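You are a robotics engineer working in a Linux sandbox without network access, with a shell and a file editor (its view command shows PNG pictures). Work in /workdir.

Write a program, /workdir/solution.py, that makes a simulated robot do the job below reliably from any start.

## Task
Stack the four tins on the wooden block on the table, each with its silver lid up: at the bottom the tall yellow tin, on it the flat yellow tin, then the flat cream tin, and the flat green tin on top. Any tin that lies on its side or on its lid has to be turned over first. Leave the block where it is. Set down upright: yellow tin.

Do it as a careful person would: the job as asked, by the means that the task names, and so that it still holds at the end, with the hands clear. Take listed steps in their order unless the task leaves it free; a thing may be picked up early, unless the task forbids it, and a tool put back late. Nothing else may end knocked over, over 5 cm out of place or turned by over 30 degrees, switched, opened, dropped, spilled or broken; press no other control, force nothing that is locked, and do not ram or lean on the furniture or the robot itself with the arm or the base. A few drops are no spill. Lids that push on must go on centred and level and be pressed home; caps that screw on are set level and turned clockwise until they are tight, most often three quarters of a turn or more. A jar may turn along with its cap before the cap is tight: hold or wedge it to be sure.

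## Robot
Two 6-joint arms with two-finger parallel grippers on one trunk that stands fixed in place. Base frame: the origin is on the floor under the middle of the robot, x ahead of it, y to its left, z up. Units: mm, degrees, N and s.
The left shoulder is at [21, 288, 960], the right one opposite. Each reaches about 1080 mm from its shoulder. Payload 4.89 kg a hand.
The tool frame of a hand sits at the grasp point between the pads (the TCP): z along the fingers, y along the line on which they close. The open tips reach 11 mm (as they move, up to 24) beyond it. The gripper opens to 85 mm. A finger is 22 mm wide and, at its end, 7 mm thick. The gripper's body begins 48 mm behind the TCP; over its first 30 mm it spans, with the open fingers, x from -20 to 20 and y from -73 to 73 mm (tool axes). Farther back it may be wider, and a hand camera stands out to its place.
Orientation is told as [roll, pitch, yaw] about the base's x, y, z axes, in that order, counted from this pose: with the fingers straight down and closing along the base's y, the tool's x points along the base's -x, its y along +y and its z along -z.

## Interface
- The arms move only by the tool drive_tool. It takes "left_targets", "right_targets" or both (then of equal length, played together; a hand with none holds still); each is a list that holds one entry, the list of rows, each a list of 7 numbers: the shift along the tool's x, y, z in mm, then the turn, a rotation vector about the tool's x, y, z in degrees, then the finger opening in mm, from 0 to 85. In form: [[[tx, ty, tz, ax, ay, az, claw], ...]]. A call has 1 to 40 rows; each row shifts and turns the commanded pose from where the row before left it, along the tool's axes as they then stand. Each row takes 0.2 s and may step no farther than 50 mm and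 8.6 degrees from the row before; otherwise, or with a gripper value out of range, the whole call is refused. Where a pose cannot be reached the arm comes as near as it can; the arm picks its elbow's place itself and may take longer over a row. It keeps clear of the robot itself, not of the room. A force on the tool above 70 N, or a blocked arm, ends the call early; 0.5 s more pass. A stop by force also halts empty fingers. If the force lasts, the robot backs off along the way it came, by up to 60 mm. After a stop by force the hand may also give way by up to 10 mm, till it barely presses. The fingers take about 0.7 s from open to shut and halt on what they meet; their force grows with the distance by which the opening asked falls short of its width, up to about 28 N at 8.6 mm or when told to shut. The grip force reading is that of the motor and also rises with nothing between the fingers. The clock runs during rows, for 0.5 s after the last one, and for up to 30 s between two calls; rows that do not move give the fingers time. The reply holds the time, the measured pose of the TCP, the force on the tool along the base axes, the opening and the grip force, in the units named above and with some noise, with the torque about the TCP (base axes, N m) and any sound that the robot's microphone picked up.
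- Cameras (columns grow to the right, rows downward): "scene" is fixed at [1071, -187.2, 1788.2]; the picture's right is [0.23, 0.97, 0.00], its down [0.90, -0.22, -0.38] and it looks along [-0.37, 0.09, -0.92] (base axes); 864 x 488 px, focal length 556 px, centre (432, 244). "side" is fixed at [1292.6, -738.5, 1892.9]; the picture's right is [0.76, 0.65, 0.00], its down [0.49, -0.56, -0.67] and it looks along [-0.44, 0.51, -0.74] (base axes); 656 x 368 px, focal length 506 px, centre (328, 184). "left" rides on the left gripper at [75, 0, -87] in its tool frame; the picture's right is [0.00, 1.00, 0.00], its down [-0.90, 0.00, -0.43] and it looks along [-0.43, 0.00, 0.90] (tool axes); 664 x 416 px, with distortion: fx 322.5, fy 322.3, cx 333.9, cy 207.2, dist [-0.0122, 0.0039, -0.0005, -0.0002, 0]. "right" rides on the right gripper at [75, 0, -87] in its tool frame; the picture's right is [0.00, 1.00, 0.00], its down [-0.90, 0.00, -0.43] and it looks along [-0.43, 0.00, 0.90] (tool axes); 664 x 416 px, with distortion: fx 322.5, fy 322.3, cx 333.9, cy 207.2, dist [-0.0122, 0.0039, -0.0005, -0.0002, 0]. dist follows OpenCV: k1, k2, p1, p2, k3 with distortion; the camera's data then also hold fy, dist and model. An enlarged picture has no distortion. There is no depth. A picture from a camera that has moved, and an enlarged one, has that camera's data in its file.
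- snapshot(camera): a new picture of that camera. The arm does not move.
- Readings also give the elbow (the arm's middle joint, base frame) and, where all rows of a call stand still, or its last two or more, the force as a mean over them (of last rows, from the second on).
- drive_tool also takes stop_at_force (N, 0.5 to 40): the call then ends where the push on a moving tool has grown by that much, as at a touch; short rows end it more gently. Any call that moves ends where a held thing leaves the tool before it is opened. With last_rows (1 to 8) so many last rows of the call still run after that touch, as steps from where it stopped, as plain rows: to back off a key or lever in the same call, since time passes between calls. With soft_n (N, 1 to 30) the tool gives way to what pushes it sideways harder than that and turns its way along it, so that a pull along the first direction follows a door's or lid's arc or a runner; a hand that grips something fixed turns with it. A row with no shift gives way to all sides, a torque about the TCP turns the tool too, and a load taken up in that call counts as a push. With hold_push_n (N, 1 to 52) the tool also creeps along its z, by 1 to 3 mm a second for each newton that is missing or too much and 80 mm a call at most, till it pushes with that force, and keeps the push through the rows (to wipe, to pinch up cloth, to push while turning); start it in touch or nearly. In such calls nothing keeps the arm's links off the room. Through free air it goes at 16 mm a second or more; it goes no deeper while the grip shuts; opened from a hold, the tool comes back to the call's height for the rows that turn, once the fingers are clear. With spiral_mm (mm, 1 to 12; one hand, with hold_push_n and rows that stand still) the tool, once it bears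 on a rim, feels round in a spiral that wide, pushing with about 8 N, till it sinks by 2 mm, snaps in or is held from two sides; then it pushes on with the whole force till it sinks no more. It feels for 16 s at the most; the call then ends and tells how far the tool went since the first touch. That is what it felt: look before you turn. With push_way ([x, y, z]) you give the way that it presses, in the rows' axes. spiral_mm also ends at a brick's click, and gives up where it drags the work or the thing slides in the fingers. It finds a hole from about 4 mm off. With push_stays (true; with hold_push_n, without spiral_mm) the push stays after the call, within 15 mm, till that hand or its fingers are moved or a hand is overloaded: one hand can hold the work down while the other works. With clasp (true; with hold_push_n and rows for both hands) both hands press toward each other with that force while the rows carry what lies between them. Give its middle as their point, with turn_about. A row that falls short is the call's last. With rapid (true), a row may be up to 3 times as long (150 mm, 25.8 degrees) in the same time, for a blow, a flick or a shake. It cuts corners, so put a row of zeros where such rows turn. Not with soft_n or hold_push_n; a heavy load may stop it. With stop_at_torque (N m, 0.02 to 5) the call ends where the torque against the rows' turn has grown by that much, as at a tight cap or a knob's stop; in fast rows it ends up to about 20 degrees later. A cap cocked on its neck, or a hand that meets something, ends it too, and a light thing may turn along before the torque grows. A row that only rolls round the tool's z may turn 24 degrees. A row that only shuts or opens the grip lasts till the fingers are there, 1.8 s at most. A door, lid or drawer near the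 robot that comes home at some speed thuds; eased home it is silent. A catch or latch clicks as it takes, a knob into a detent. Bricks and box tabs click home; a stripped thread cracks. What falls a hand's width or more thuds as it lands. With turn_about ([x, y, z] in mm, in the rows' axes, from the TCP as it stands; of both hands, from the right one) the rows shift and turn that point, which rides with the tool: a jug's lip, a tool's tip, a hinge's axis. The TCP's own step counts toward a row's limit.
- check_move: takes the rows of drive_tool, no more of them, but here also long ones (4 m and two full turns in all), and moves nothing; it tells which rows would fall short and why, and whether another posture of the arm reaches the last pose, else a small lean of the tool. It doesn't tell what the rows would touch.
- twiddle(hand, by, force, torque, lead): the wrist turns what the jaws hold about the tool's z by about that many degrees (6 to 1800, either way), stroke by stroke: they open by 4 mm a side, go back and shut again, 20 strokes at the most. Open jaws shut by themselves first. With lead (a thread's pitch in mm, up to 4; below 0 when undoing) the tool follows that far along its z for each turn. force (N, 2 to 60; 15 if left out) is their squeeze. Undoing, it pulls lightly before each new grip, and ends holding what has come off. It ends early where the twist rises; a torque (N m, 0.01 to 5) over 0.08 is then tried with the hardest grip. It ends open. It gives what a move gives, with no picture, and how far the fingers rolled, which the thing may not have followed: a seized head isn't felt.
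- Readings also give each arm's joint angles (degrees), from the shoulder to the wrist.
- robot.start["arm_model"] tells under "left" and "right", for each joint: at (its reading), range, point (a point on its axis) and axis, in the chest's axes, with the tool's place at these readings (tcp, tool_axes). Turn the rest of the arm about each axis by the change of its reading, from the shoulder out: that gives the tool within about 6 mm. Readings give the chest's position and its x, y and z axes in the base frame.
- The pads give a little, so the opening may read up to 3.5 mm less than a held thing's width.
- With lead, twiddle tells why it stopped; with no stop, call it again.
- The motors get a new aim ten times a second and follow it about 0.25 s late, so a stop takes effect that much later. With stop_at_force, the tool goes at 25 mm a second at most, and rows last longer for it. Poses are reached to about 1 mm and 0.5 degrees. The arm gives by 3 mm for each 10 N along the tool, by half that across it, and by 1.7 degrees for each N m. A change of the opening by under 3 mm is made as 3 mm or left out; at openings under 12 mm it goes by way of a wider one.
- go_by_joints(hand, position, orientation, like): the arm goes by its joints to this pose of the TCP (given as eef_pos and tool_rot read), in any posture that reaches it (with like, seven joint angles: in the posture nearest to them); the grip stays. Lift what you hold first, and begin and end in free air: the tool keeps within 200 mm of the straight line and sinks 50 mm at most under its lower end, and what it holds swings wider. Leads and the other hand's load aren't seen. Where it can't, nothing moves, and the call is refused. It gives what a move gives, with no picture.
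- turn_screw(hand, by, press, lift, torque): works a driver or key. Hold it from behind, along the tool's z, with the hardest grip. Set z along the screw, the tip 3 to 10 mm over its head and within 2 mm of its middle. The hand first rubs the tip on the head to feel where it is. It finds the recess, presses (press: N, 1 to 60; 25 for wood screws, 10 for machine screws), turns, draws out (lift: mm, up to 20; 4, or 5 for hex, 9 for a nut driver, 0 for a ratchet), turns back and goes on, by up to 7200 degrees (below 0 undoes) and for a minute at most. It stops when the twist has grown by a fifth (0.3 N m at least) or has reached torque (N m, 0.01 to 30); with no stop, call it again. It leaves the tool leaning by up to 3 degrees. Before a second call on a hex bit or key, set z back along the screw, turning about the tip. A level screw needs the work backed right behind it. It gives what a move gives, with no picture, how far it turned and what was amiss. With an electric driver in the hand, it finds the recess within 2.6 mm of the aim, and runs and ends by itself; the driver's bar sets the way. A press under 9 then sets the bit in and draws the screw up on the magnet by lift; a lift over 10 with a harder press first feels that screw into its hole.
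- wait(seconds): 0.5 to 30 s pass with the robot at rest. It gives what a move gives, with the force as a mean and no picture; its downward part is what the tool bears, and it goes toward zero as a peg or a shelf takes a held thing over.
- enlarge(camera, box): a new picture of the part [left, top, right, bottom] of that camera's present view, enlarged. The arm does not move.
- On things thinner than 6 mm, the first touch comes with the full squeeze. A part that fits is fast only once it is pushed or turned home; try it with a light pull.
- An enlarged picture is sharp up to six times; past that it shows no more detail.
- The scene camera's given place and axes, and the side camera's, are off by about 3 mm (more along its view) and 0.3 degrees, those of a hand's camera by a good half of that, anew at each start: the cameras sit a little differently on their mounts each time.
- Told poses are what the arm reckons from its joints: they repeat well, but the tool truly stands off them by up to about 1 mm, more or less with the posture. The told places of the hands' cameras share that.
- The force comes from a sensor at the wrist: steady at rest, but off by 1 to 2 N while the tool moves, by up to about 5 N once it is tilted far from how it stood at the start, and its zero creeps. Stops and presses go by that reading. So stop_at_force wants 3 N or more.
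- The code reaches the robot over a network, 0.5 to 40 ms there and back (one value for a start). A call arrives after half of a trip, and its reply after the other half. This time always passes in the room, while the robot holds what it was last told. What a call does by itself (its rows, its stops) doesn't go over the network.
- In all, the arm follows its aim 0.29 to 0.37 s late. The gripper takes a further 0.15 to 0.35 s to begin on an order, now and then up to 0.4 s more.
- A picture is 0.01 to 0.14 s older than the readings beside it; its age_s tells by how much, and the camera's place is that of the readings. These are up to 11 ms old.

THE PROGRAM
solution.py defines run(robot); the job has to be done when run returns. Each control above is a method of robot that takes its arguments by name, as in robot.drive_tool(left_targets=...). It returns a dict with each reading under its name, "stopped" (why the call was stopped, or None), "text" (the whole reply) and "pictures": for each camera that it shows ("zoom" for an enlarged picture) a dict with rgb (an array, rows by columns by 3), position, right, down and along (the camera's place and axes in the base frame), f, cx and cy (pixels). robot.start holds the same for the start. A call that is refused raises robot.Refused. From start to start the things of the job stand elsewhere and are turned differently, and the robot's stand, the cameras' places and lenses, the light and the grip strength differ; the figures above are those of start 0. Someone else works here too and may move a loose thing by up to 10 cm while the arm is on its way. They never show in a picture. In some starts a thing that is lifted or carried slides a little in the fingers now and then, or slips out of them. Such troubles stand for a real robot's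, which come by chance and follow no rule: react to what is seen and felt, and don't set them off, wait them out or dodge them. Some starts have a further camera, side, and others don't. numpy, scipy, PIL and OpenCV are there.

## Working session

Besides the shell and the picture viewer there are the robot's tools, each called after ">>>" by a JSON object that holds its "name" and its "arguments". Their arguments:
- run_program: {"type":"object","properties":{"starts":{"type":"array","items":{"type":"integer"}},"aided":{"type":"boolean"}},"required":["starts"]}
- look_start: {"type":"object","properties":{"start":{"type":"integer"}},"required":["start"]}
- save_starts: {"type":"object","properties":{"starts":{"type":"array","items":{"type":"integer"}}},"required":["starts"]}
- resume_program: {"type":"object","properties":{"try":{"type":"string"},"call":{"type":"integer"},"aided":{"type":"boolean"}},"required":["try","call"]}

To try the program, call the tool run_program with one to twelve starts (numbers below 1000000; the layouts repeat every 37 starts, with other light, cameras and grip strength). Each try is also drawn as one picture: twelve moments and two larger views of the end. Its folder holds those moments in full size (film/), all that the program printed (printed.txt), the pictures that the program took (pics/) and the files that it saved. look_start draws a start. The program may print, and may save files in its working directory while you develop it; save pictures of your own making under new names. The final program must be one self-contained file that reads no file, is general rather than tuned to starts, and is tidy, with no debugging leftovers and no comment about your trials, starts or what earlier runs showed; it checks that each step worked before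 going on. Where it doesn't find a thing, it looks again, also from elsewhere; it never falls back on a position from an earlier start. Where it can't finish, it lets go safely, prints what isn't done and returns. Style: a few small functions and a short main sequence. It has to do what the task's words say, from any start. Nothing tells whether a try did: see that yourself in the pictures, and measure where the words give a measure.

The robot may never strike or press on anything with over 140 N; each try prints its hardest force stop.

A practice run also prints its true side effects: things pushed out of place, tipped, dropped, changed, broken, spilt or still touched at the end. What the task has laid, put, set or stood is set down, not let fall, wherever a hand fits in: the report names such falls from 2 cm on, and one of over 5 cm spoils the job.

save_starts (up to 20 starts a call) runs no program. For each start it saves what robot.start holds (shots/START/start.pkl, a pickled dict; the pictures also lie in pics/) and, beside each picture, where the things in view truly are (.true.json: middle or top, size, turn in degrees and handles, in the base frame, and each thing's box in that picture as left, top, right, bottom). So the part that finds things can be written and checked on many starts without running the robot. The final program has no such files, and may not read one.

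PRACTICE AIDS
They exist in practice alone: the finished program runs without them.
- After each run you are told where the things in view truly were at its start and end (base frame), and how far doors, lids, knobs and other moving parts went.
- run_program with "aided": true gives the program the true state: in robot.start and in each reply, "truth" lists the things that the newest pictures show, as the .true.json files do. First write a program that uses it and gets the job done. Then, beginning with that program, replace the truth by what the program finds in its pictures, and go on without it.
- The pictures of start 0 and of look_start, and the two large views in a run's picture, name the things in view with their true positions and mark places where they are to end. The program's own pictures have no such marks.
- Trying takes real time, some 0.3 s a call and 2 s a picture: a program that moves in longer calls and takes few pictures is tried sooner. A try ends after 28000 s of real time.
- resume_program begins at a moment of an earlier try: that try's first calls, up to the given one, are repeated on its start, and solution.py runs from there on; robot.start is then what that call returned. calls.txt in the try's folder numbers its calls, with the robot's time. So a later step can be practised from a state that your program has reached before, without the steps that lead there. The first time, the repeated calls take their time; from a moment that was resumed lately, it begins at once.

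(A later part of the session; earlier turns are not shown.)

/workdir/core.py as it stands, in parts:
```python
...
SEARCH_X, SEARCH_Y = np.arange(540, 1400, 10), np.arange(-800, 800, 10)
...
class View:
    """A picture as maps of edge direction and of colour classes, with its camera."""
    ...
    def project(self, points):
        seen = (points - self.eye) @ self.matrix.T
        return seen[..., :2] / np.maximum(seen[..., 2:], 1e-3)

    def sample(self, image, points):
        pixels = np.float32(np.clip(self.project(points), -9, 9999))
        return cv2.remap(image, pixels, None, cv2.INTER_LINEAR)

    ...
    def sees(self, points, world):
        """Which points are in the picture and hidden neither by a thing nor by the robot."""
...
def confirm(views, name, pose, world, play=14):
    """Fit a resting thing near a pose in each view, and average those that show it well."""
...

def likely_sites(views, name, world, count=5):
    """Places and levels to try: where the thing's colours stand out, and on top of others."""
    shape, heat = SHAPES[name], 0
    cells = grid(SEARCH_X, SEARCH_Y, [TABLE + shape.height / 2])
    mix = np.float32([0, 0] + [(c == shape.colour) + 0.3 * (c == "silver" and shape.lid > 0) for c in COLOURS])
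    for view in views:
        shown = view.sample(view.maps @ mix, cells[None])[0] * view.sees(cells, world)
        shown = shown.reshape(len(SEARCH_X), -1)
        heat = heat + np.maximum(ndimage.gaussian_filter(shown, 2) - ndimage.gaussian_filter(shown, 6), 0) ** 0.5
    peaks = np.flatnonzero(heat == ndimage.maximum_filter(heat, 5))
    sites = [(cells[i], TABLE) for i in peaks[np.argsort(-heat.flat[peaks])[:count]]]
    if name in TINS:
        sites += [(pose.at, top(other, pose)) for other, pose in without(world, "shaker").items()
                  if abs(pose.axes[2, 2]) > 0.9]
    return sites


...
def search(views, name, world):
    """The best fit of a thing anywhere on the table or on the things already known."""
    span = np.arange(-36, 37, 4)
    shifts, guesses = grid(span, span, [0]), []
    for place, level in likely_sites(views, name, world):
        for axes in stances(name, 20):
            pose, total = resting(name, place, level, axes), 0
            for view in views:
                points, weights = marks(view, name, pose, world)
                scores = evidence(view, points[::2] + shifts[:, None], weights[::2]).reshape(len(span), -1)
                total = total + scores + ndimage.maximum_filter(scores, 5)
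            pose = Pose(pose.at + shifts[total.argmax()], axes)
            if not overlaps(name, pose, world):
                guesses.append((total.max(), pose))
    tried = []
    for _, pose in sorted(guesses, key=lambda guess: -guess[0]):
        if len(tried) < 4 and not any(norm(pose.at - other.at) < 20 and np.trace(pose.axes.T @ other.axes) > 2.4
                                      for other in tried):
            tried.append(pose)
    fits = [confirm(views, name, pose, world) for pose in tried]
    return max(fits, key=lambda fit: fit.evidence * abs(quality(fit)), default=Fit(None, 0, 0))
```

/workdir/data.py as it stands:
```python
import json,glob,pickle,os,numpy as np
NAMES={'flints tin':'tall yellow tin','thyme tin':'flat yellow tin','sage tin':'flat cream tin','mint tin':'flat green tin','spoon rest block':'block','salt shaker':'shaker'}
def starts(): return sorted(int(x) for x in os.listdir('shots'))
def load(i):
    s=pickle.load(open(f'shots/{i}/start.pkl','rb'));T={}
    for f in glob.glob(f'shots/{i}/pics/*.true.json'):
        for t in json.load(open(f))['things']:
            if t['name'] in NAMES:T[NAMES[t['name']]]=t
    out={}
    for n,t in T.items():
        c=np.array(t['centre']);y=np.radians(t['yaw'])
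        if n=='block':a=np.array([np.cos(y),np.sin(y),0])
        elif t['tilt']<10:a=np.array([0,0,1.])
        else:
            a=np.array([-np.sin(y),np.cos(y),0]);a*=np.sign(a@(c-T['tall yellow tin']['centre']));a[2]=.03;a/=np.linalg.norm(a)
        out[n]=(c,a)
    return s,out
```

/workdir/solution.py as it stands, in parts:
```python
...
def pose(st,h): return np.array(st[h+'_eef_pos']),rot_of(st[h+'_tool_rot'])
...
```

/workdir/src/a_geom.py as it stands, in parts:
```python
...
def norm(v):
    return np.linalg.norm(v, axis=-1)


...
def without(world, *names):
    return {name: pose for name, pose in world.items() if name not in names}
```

View /workdir/v/a.png

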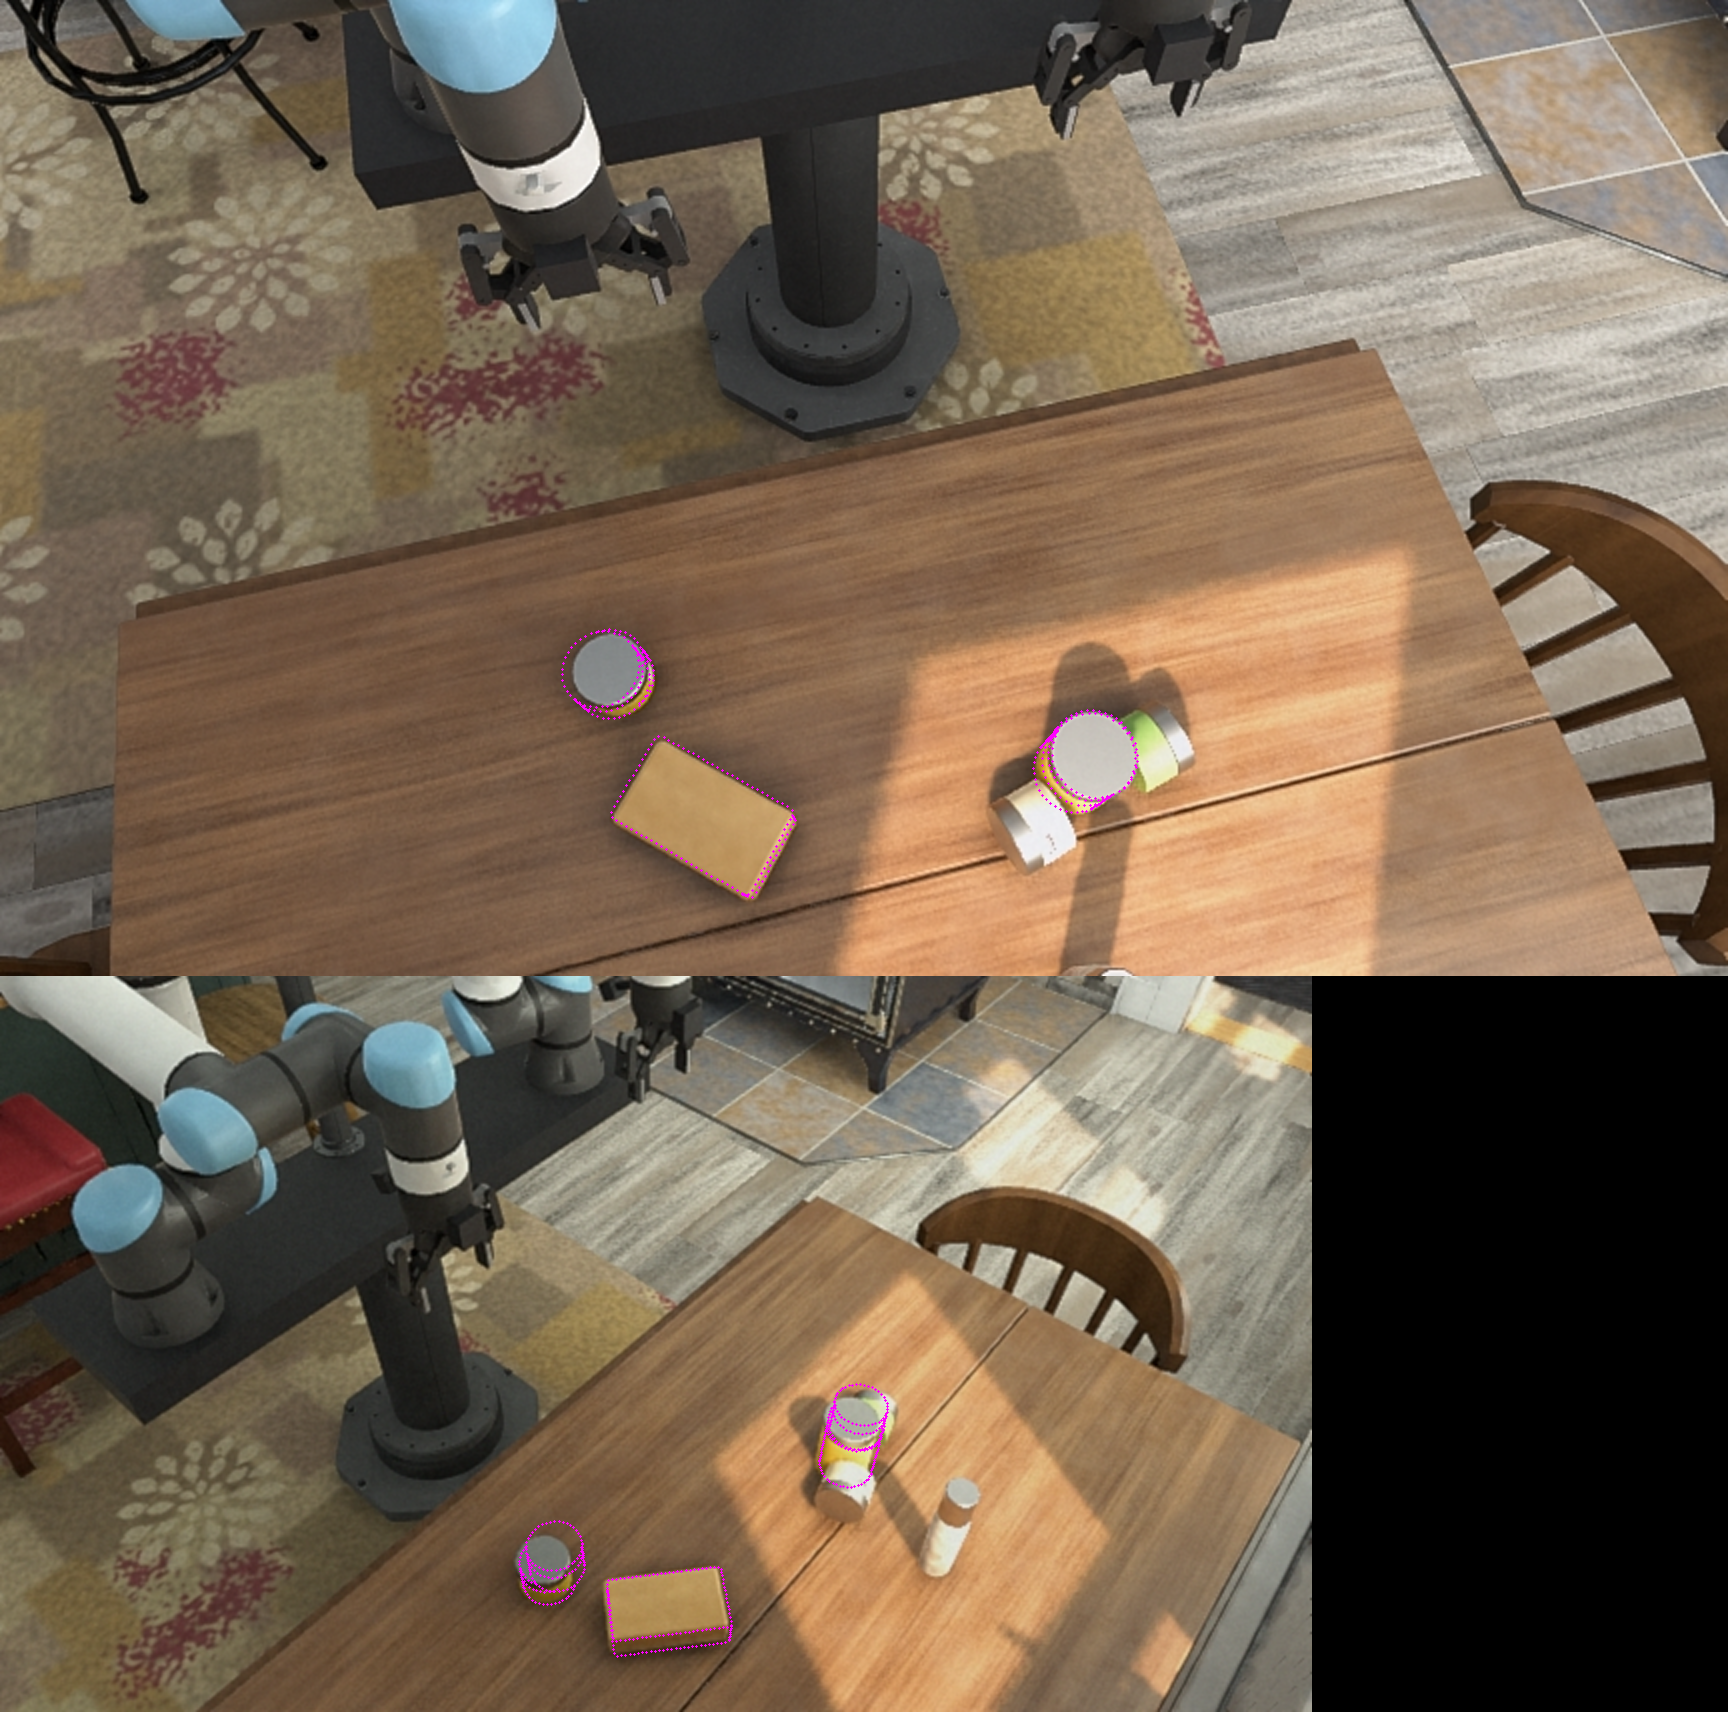

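```bash
cd /workdir; python3 - <<'E'
s=open('src/c_vision.py').read()
s=s.replace('''def likely_sites(views, name, world, count=5):''','''def weigh(views, name, pose, world):
    """Confirm a thing, less the evidence that it takes from neighbours by hiding them."""
    fit, rest = confirm(views, name, pose, world), without(world, name)
    lost = sum(confirm(views, other, there, rest).evidence
               - confirm(views, other, there, {**rest, name: fit.pose}).evidence
               for other, there in rest.items() if norm(there.at[:2] - pose.at[:2]) < 60)
    return fit._replace(evidence=fit.evidence - max(lost, 0))


def likely_sites(views, name, world, count=7):''')
s=s.replace('''        shown = view.sample(view.maps @ mix, cells[None])[0] * view.sees(cells, world)
        shown = shown.reshape(len(SEARCH_X), -1)
        heat = heat + np.maximum(ndimage.gaussian_filter(shown, 2) - ndimage.gaussian_filter(shown, 6), 0) ** 0.5
''','''        maps = view.sample(view.maps, cells[None])[0].reshape(len(SEARCH_X), len(SEARCH_Y), -1)
        shown = maps @ mix * view.sees(cells, world).reshape(len(SEARCH_X), -1)
        contrast = ndimage.gaussian_filter(shown, 2) - ndimage.gaussian_filter(shown, 6)
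        heat = heat + np.sqrt(np.maximum(contrast, 0)) * ndimage.gaussian_filter(maps[..., 2], 8)
''')
s=s.replace("fits = [confirm(views, name, pose, world) for pose in tried]","fits = [weigh(views, name, pose, world) for pose in tried]")
s=s.replace('''        if len(tried) < 4 and not any(norm(pose.at - other.at) < 20 and np.trace(pose.axes.T @ other.axes) > 2.4
                                      for other in tried):''','''        near = [other for other in tried if norm(pose.at - other.at) < 30]
        if len(tried) < 6 and len(near) < 2 and all(np.trace(pose.axes.T @ other.axes) < 2.4 for other in near):''')
open('src/c_vision.py','w').write(s)
E
export OMP_NUM_THREADS=1; (python3 tv.py scene,side > o1.txt &  python3 tv.py scene > o2.txt; wait); cat o1.txt; grep BAD o2.txt
```

```text
     0 | blk q0.82  4.1   0 | yel q0.54  5.8   0 | yel q0.74  4.6   0 | cre q0.43  5.6   2 | gre q0.47  5.8   3 | q0.19 [ 567.9 -580.3  840. ] 6s
     1 | blk q0.78  4.0   0 | yel q0.55  6.3   0 | yel q0.66  4.5   0 | cre q0.61  4.7   3 | gre q0.67  3.9   2 | q0.49 [1136.6  178.1  840. ] 6s
     2 | blk q0.85  2.3   0 | yel q0.67  2.6   0 | yel q0.70  2.5   0 | cre q0.57  2.6   4 | gre q0.70  2.4   2 | q0.45 [1150.1  127.5  840. ] 6s
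     3 | blk q0.83  1.8   0 | yel q0.66  2.0   0 | yel q0.65  3.2   0 | cre q0.54  2.6   2 | gre q0.66  2.3   2 | q0.43 [1132.8   77.   840. ] 6s
     4 | blk q0.77  3.5   0 | yel q0.68  3.2   0 | yel q0.65  3.5   0 | cre q0.57  1.3   2 | gre q0.71  4.2   2 | q0.40 [1160.2  -18.2  840. ] 6s
     5 | blk q0.83  1.3   0 | yel q0.73  1.7   0 | yel q0.74  1.7   0 | cre q0.59  2.9   2 | gre q0.71  2.0   2 | q0.45 [1133.1  133.6  840. ] 6s
     6 | blk q0.80  1.3   0 | yel q0.72  1.9   0 | yel q0.71  0.6   0 | cre q0.64  3.1   2 | gre q0.71  1.0   2 | q0.20 [530.  -10.2 840. ] 6s
     7 | blk q0.80  3.7   1 | yel q0.52  1.9   0 | yel q0.68  3.6   0 | cre q0.58  3.0   2 | gre q0.65  1.7   2 | q0.41 [1123.3   78.3  840. ] 6s
     8 | blk q0.83  6.4   0 | yel q0.72  4.4   0 | yel q0.70  6.4   0 | cre q0.64  3.2   2 | gre q0.68  4.3   2 | q0.51 [1113.6   31.8  840. ] 6s
     9 | blk q0.81  1.7   0 | yel q0.71  0.6   0 | yel q0.71  2.3   0 | cre q0.60  2.6   2 | gre q0.68  0.8   3 | q0.17 [ 545.9 -442.9  840. ] 6s
    10 | blk q0.82  3.4   1 | yel q0.66  2.0   0 | yel q0.72  3.2   0 | cre q0.63  1.4   2 | gre q0.65  0.6   2 | q0.42 [1152.7   92.4  840. ] 6s
    11 | blk q0.82  2.3   0 | yel q0.73  2.1   0 | yel q0.74  2.4   0 | cre q0.57  3.7   2 | gre q0.68  1.1   2 | q0.24 [551.9  96.4 840. ] 6s
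    12 | blk q0.83  3.9   0 | yel q0.74  3.3   0 | yel q0.72  5.1   0 | cre q0.66  3.3   2 | gre q0.69  3.2   3 | q0.47 [1138.6  177.7  840. ] 6s
    13 | blk q0.80  2.1   0 | yel q0.70  1.7   0 | yel q0.69  2.0   0 | cre q0.63  2.9   3 | gre q0.70  1.2   2 | q0.49 [1119.   131.4  840. ] 6s
    14 | blk q0.86  8.2   1 | yel q0.67  6.8   0 | yel q0.74  9.2   0 | cre q0.60  6.4   2 | gre q0.69  9.5   2 | q0.44 [1160.2  176.3  840. ] 6s
    15 | blk q0.83  2.7   0 | yel q0.72  1.9   0 | yel q0.70  2.8   0 | cre q0.53  4.2   2 | gre q0.70  2.3   2 | q0.53 [1134.4  178.6  840. ] 6s
    16 | blk q0.77  5.3   1 | yel q0.56  6.1   0 | yel q0.71  3.7   0 | cre q0.54  6.7   2 | gre q0.63  5.0   2 | q0.41 [1149.1  126.2  840. ] 7s
    17 | blk q0.83  1.6   0 | yel q0.68  0.4   0 | yel q0.65  2.1   0 | cre q0.54  1.1   2 | gre q0.66  0.7   2 | q0.44 [1157.4  180.7  840. ] 6s
    18 | blk q0.80  8.1   0 | yel q0.75  3.4   0 | yel q0.63  7.9   0 | cre q0.63  4.3   2 | gre q0.71  6.1   2 | q0.48 [1153.6   75.7  840. ] 6s
    19 | blk q0.83  4.6   0 | yel q0.57  3.6   0 | yel q0.73  2.8   0 | cre q0.58  7.9   2 | gre q0.65  6.2   2 | q0.38 [1182.5   79.2  840. ] 6s
    37 | blk q0.84  4.4   0 | yel q0.59  7.3   0 | yel q0.68  6.6   0 | cre q0.34 781.4  73 BAD | gre q0.68  2.8   2 | q0.21 [ 575.7 -192.9  840. ] 6s
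    38 | blk q0.82  2.7   0 | yel q0.68  4.1   0 | yel q0.69  2.3   0 | cre q0.62  4.0   3 | gre q0.68  5.3   2 | q0.49 [1138.8  180.   840. ] 6s
    39 | blk q0.83  2.8   0 | yel q0.78  2.6   0 | yel q0.69  3.0   0 | cre q0.65  1.7   5 | gre q0.75  3.5   2 | q0.49 [1154.1  130.8  840. ] 6s
    40 | blk q0.81  2.8   0 | yel q0.66  2.7   0 | yel q0.63  3.1   0 | cre q0.59  3.4   2 | gre q0.61  4.3   2 | q0.33 [1127.7   83.9  840. ] 6s
    41 | blk q0.84  2.5   0 | yel q0.70  2.8   0 | yel q0.69  2.8   0 | cre q0.64  2.4   2 | gre q0.72  4.8   2 | q0.16 [ 597.1 -643.5  840. ] 6s
    42 | blk q0.82  5.9   0 | yel q0.65  4.9   0 | yel q0.70  7.0   0 | cre q0.56  3.6   2 | gre q0.66  6.6   2 | q0.48 [1135.8  128.8  840. ] 6s
    43 | blk q0.83  3.0   0 | yel q0.70  2.5   0 | yel q0.73  4.7   0 | cre q0.66  1.9   2 | gre q0.70  1.7   2 | q0.50 [1130.6  130.   840. ] 6s
    44 | blk q0.82  4.3   0 | yel q0.69  4.8   0 | yel q0.72  4.9   0 | cre q0.58  5.4   2 | gre q0.60  6.9   2 | q0.43 [1122.8   82.5  840. ] 6s
    45 | blk q0.82  3.3   0 | yel q0.59  5.7   0 | yel q0.74  3.0   0 | cre q0.54  6.3   2 | gre q0.68  4.0   2 | q0.41 [1117.2   29.9  840. ] 6s
    46 | blk q0.82  3.5   1 | yel q0.76  3.9   0 | yel q0.75  1.9   0 | cre q0.63  3.8   2 | gre q0.74  3.0   2 | q0.23 [ 497.2 -557.1  840. ] 6s
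    47 | blk q0.83  5.8   0 | yel q0.70  4.0   0 | yel q0.74  5.7   0 | cre q0.63  5.7   2 | gre q0.71  3.3   2 | q0.33 [553.3  21.6 840. ] 6s
    48 | blk q0.80  1.4   1 | yel q0.72  3.0   0 | yel q0.74  1.8   0 | cre q0.60  1.8   2 | gre q0.68  3.2   2 | q0.26 [ 523.  -419.6  840. ] 6s
    49 | blk q0.82  4.8   0 | yel q0.70  3.0   0 | yel q0.68  3.0   0 | cre q0.57  4.2   2 | gre q0.64  4.6   2 | q0.50 [1137.6  179.4  840. ] 7s
    50 | blk q0.82  3.0   0 | yel q0.69  3.3   0 | yel q0.70  1.8   0 | cre q0.58  3.1   3 | gre q0.65  3.7   2 | q0.49 [1116.9  130.2  840. ] 6s
    51 | blk q0.84  0.5   0 | yel q0.64  1.6   0 | yel q0.73  1.6   0 | cre q0.63  0.5   3 | gre q0.65  1.0   2 | q0.44 [1161.8  182.9  840. ] 6s
    52 | blk q0.83  6.4   0 | yel q0.68  5.4   0 | yel q0.72  4.4   0 | cre q0.52  5.4   2 | gre q0.69  6.5   2 | q0.55 [1141.5  178.2  840. ] 7s
    53 | blk q0.79  4.3   0 | yel q0.40  5.2   0 | yel q0.71  2.0   0 | cre q0.51  6.3   2 | gre q0.61  4.1   2 | q0.39 [1140.9  131.8  840. ] 6s
    54 | blk q0.82  3.1   1 | yel q0.69  2.9   0 | yel q0.62  2.2   0 | cre q0.53  2.9   2 | gre q0.65  3.1   2 | q0.48 [1156.1  183.9  840. ] 6s
    55 | blk q0.82 10.0   0 | yel q0.70 11.4   0 | yel q0.74  7.8   0 | cre q0.59 12.1   2 | gre q0.63 12.4   2 | q0.45 [1151.2   71.8  840. ] 7s
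    56 | blk q0.82  4.1   0 | yel q0.63  4.7   0 | yel q0.72  3.4   0 | cre q0.51  6.4   2 | gre q0.68  4.1   2 | q0.38 [1185.7   81.3  840. ] 6s
   370 | blk q0.81  5.1   0 | yel q0.59  7.7   0 | yel q0.65  7.8   0 | cre q0.54  8.0   2 | gre q0.66  4.6   2 | q0.47 [1133.6  -17.1  840. ] 6s
   371 | blk q0.80  5.8   0 | yel q0.54  5.4   0 | yel q0.68  5.3   0 | cre q0.62  7.7   3 | gre q0.67  3.7   2 | q0.49 [1131.   182.5  840. ] 6s
   372 | blk q0.84  3.2   0 | yel q0.66  3.6   0 | yel q0.74  3.5   0 | cre q0.63  4.1   4 | gre q0.68  4.8   2 | q0.36 [1151.8  128.8  840. ] 6s
   373 | blk q0.30  1.4   1 | yel q0.70  1.1   0 | yel q0.61  3.1   0 | cre q0.52  1.8   2 | gre q0.71  2.2   2 | q0.23 [569.6 201.1 840. ] 5s
   374 | blk q0.82  2.3   0 | yel q0.67  3.4   0 | yel q0.74  2.6   0 | cre q0.57  3.1   3 | gre q0.71  1.5   2 | q0.48 [1158.6  -15.6  840. ] 5s
   375 | blk q0.81  2.2   0 | yel q0.75  2.8   0 | yel q0.75  2.2   0 | cre q0.55  3.1   2 | gre q0.67  3.9   2 | q0.43 [1134.9  129.   840. ] 6s
   376 | blk q0.84  2.1   0 | yel q0.62  3.3   0 | yel q0.64  0.8   0 | cre q0.61  3.5   2 | gre q0.68  2.5   2 | q0.50 [1129.9  128.1  840. ] 6s
   377 | blk q0.83  4.3   0 | yel q0.67  3.8   0 | yel q0.72  4.8   0 | cre q0.62  3.8   2 | gre q0.69  4.0   2 | q0.54 [1122.7   77.4  840. ] 6s
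   378 | blk q0.83  2.3   0 | yel q0.60  3.1   0 | yel q0.73  3.2   0 | cre q0.58  2.6   2 | gre q0.67  2.5   2 | q0.51 [1121.8   33.3  840. ] 5s
   379 | blk q0.83  2.8   1 | yel q0.61  1.6   0 | yel q0.73  3.3   0 | cre q0.55  1.4   3 | gre q0.66  2.0   3 | q0.21 [ 559.6 -630.2  840. ] 5s
   380 | blk q0.81  4.0   1 | yel q0.76  3.3   0 | yel q0.74  3.8   0 | cre q0.68  3.6   2 | gre q0.72  3.6   2 | q0.45 [1150.6   86.7  840. ] 5s
   381 | blk q0.74  1.9   0 | yel q0.67  2.5   0 | yel q0.71  2.6   0 | cre q0.55  2.2   2 | gre q0.69  2.7   2 | q0.42 [1121.   179.6  840. ] 5s
   382 | blk q0.83  4.3   0 | yel q0.73  3.9   0 | yel q0.71  4.1   0 | cre q0.64  5.9   2 | gre q0.67  5.8   2 | q0.49 [1135.5  180.8  840. ] 5s
   383 | blk q0.83  3.1   0 | yel q0.78  2.8   0 | yel q0.71  4.9   0 | cre q0.70  3.9   3 | gre q0.70  2.7   2 | q0.54 [1118.1  126.2  840. ] 5s
   384 | blk q0.83  5.9   0 | yel q0.65  8.6   0 | yel q0.75  5.4   0 | cre q0.63  7.8   3 | gre q0.63  7.9   2 | q0.40 [1167.2  187.1  840. ] 5s
   385 | blk q0.84  4.1   0 | yel q0.61  3.2   0 | yel q0.70  3.0   0 | cre q0.58  2.2   2 | gre q0.69  4.3   3 | q0.53 [1143.1  181.   840. ] 5s
   386 | blk q0.76  1.4   0 | yel q0.65  0.8   0 | yel q0.71  1.8   0 | cre q0.61  3.0   3 | gre q0.71  1.1   2 | q0.29 [560.3  62.  840. ] 5s
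   387 | blk q0.82  4.0   0 | yel q0.73  3.2   0 | yel q0.66  5.0   0 | cre q0.52  1.9   2 | gre q0.65  4.1   2 | q0.25 [ 595.1 -427.6  840. ] 5s
   388 | blk q0.85  4.0   0 | yel q0.71  4.4   0 | yel q0.68  3.8   0 | cre q0.62  5.2   2 | gre q0.68  4.5   2 | q0.55 [1157.    75.5  840. ] 5s
   389 | blk q0.76  1.9   0 | yel q0.64  2.3   0 | yel q0.72  2.2   0 | cre q0.51  4.6   2 | gre q0.65  2.5   2 | q0.44 [1183.6   79.   840. ] 5s
 37000 | blk q0.82  4.7   1 | yel q0.62  3.9   0 | yel q0.66  4.8   0 | cre q0.65  3.2   4 | gre q0.72  3.9   2 | q0.49 [1135.8  -22.8  840. ] 5s
 37001 | blk q0.82  4.1   0 | yel q0.72  5.2   0 | yel q0.69  4.1   0 | cre q0.62  6.5   2 | gre q0.66  5.7   2 | q0.49 [1131.1  184.8  840. ] 5s
 37002 | blk q0.85  3.3   0 | yel q0.60  3.4   0 | yel q0.70  4.0   0 | cre q0.62  1.5   4 | gre q0.69  3.1   2 | q0.17 [578.8 281.9 840. ] 5s
 37003 | blk q0.85  2.1   0 | yel q0.71  1.3   0 | yel q0.71  1.9   0 | cre q0.63  2.9   2 | gre q0.70  2.8   2 | q0.43 [1128.    88.9  840. ] 5s
 37004 | blk q0.82  2.6   0 | yel q0.59  3.1   0 | yel q0.67  4.0   0 | cre q0.60  4.9   3 | gre q0.72  3.6   2 | q0.24 [ 592.5 -483.5  840. ] 5s
 37005 | blk q0.84  2.2   0 | yel q0.66  1.6   0 | yel q0.74  2.5   0 | cre q0.65  2.6   3 | gre q0.68  2.0   2 | q0.52 [1129.7  127.   840. ] 5s
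 37006 | blk q0.85  2.3   0 | yel q0.61  3.1   0 | yel q0.66  2.9   0 | cre q0.59  2.2   2 | gre q0.69  2.5   2 | q0.28 [1213.8 -143.8  840. ] 5s
 37007 | blk q0.84  2.8   0 | yel q0.71  4.9   0 | yel q0.73  1.8   0 | cre q0.57  4.4   2 | gre q0.65  5.5   2 | q0.50 [1126.    83.7  840. ] 5s
 37008 | blk q0.80  2.8   0 | yel q0.76  3.4   0 | yel q0.68  2.7   0 | cre q0.53  3.1   2 | gre q0.71  4.7   2 | q0.49 [1118.7   33.2  840. ] 5s
 37009 | blk q0.78  2.2   0 | yel q0.71  3.4   0 | yel q0.75  2.3   0 | cre q0.61  3.5   2 | gre q0.66  2.7   2 | q0.37 [1130.7   36.   840. ] 5s
 37010 | blk q0.81  8.2   0 | yel q0.59  9.4   0 | yel q0.70  7.6   0 | cre q0.56  9.0   2 | gre q0.59 11.3   2 | q0.43 [1137.9   80.5  840. ] 5s
 37011 | blk q0.82  2.3   0 | yel q0.72  2.5   0 | yel q0.75  3.8   0 | cre q0.61  3.1   2 | gre q0.73  3.5   2 | q0.43 [1112.3  179.3  840. ] 5s
 37012 | blk q0.51  6.6   1 | yel q0.74  7.8   0 | yel q0.73  6.8   0 | cre q0.50  8.8   2 | gre q0.67  8.4   3 | q0.40 [1142.1  176.6  840. ] 5s
 37013 | blk q0.82  5.3   0 | yel q0.72  4.8   0 | yel q0.69  4.4   0 | cre q0.64  4.2   2 | gre q0.67  5.5   2 | q0.50 [1115.   132.3  840. ] 5s
 37014 | blk q0.83  5.5   0 | yel q0.60  4.8   0 | yel q0.68  5.6   0 | cre q0.62  4.6   3 | gre q0.68  3.3   2 | q0.36 [1162.5  176.6  840. ] 5s
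 37015 | blk q0.85  1.5   0 | yel q0.67  0.9   0 | yel q0.72  2.3   0 | cre q0.58  2.3   3 | gre q0.68  1.4   2 | q0.57 [1138.9  180.1  840. ] 5s
 37016 | blk q0.81  2.5   1 | yel q0.77  2.7   0 | yel q0.74  3.0   0 | cre q0.60  3.0   2 | gre q0.73  2.8   2 | q0.54 [1150.   131.5  840. ] 5s
 37017 | blk q0.83  0.7   1 | yel q0.75  1.0   0 | yel q0.73  0.7   0 | cre q0.58  1.5   2 | gre q0.69  1.5   2 | q0.45 [1155.7  181.4  840. ] 5s
 37018 | blk q0.82  1.6   0 | yel q0.71  1.9   0 | yel q0.66  1.7   0 | cre q0.55  3.0   2 | gre q0.69  1.0   2 | q0.46 [1159.8   79.6  840. ] 5s
 37019 | blk q0.81  5.9   0 | yel q0.73  5.1   0 | yel q0.67  7.3   0 | cre q0.54  7.4   2 | gre q0.70  4.3   3 | q0.46 [1184.2   75.2  840. ] 5s
     0 | blk q0.83  7.3   0 | yel q0.65  6.4   0 | yel q0.71  7.5   0 | cre q0.42 13.3  88 BAD | gre q0.49  6.4   3 | q0.25 [586.4  -6.8 840. ] 3s
   373 | blk q0.43 598.8  25 BAD | yel q0.71  2.8   0 | yel q0.67  4.1   0 | cre q0.48  4.7   2 | gre q0.69  3.9   2 | q0.25 [ 559.8 -581.   840. ] 3s
   375 | blk q0.83  6.8   0 | yel q0.73  4.7   0 | yel q0.72  8.7   0 | cre q0.35 669.3 163 BAD | gre q0.66  4.6   2 | q0.48 [1137.4  127.   840. ] 3s
   385 | blk q0.85  2.9   0 | yel q0.67  1.6   0 | yel q0.74  2.2   0 | cre q0.41 818.2  69 BAD | gre q0.68  0.7   2 | q0.29 [575.5 296.4 840. ] 3s
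 37012 | blk q0.55 461.7  71 BAD | yel q0.75  8.8   0 | yel q0.74  9.7   0 | cre q0.51  9.5   2 | gre q0.65  9.9   3 | q0.21 [578.   74.5 840. ] 3s
```

```bash
cd /workdir; cat > t5.py <<'E'
import dev;C=dev.core()
from core import *
from data import load
PAL=np.float32([[40,60,100],[200,200,200],[255,100,255],[0,100,255],[0,255,255],[0,220,0]])
def classes(v): return (v.maps[...,2:]@PAL).clip(0,255).astype('u1')
if __name__=='__main__':
  rows=[]
  for i in (373,37012,37,375):
    s,T=load(i);p=s['pictures']['scene'];v=View(p)
    rows.append(np.hstack([p['rgb'][...,::-1],classes(v)]))
    u,w=v.project(T['block'][0]+[0,0,20]).astype(int);print(i,v.balance,p['rgb'][w-3:w+3,u-3:u+3].mean((0,1)), [p['rgb'][w+a-2:w+a+2,u+b-2:u+b+2].mean((0,1)) for a,b in((50,0),(0,55),(-50,0),(0,-55))])
    u,w=v.project(T['flat cream tin'][0]+[0,0,33]-12*T['flat cream tin'][1]).astype(int);print(p['rgb'][w-8:w+9:4,u-8:u+9:4].reshape(-1,3).tolist())
  cv2.imwrite('v/a.png',np.vstack(rows))
E
python3 t5.py
```

```text
373 [4.735473   0.05630402 0.01252893] [249.5        238.         181.80555556] [array([201.    , 145.3125, 104.5   ]), array([213.0625, 156.8125, 115.375 ]), array([206. , 148.5, 106.5]), array([214.6875, 155.375 , 110.    ])]
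[[234, 216, 175], [223, 211, 177], [190, 181, 153], [189, 182, 159], [188, 179, 155], [233, 222, 192], [213, 203, 174], [200, 193, 166], [200, 192, 166], [199, 192, 166], [249, 247, 244], [254, 249, 240], [246, 241, 232], [244, 239, 225], [237, 229, 210], [178, 168, 168], [225, 215, 213], [25, 18, 17], [250, 248, 243], [246, 240, 227], [248, 247, 246], [251, 248, 239], [255, 255, 250], [255, 255, 250], [238, 230, 212]]
37012 [ 5.0176344e+00  3.7169242e-03 -4.4153929e-03] [254.55555556 253.80555556 184.83333333] [array([194.4375, 145.625 , 113.375 ]), array([136.875 , 115.125 , 100.0625]), array([192.6875, 154.1875, 122.1875]), array([220.9375, 169.1875, 129.3125])]
[[252, 253, 249], [215, 216, 211], [255, 255, 248], [255, 255, 223], [239, 225, 194], [255, 255, 254], [255, 255, 255], [255, 255, 253], [249, 242, 208], [226, 215, 182], [170, 162, 159], [254, 254, 254], [255, 255, 253], [226, 216, 186], [212, 201, 171], [255, 255, 252], [255, 255, 255], [255, 253, 232], [214, 205, 174], [202, 192, 163], [254, 255, 254], [255, 255, 248], [247, 239, 205], [202, 194, 165], [179, 167, 139]]
37 [ 4.676243    0.105449   -0.04580884] [168.61111111 123.08333333  75.94444444] [array([99.25  , 70.875 , 52.4375]), array([202.8125, 133.75  ,  89.9375]), array([115.25 ,  82.   ,  61.125]), array([105.25 ,  74.875,  56.375])]
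[[182, 153, 118], [207, 173, 136], [135, 94, 39], [181, 128, 46], [235, 178, 84], [226, 188, 146], [229, 189, 144], [255, 232, 187], [95, 52, 12], [155, 100, 56], [253, 223, 188], [255, 234, 198], [253, 225, 186], [255, 227, 196], [153, 99, 60], [250, 228, 212], [253, 233, 219], [254, 235, 217], [255, 233, 220], [142, 101, 72], [252, 231, 218], [255, 237, 218], [255, 237, 224], [253, 233, 218], [255, 247, 223]]
375 [ 4.9863605   0.01830862 -0.02900827] [245.11111111 192.97222222 131.63888889] [array([154.6875, 116.625 ,  90.875 ]), array([181.125, 142.625, 114.375]), array([149.    , 111.5625,  34.625 ]), array([163.6875, 120.8125,  90.25  ])]
[[255, 255, 235], [253, 241, 204], [254, 238, 198], [211, 196, 168], [255, 251, 243], [254, 254, 245], [255, 255, 241], [255, 250, 218], [254, 248, 213], [143, 125, 96], [255, 255, 251], [255, 255, 250], [255, 255, 243], [255, 253, 221], [255, 253, 221], [255, 254, 249], [177, 165, 159], [255, 254, 248], [254, 255, 238], [255, 254, 225], [248, 241, 227], [255, 250, 240], [245, 232, 224], [255, 254, 251], [254, 254, 231]]
```

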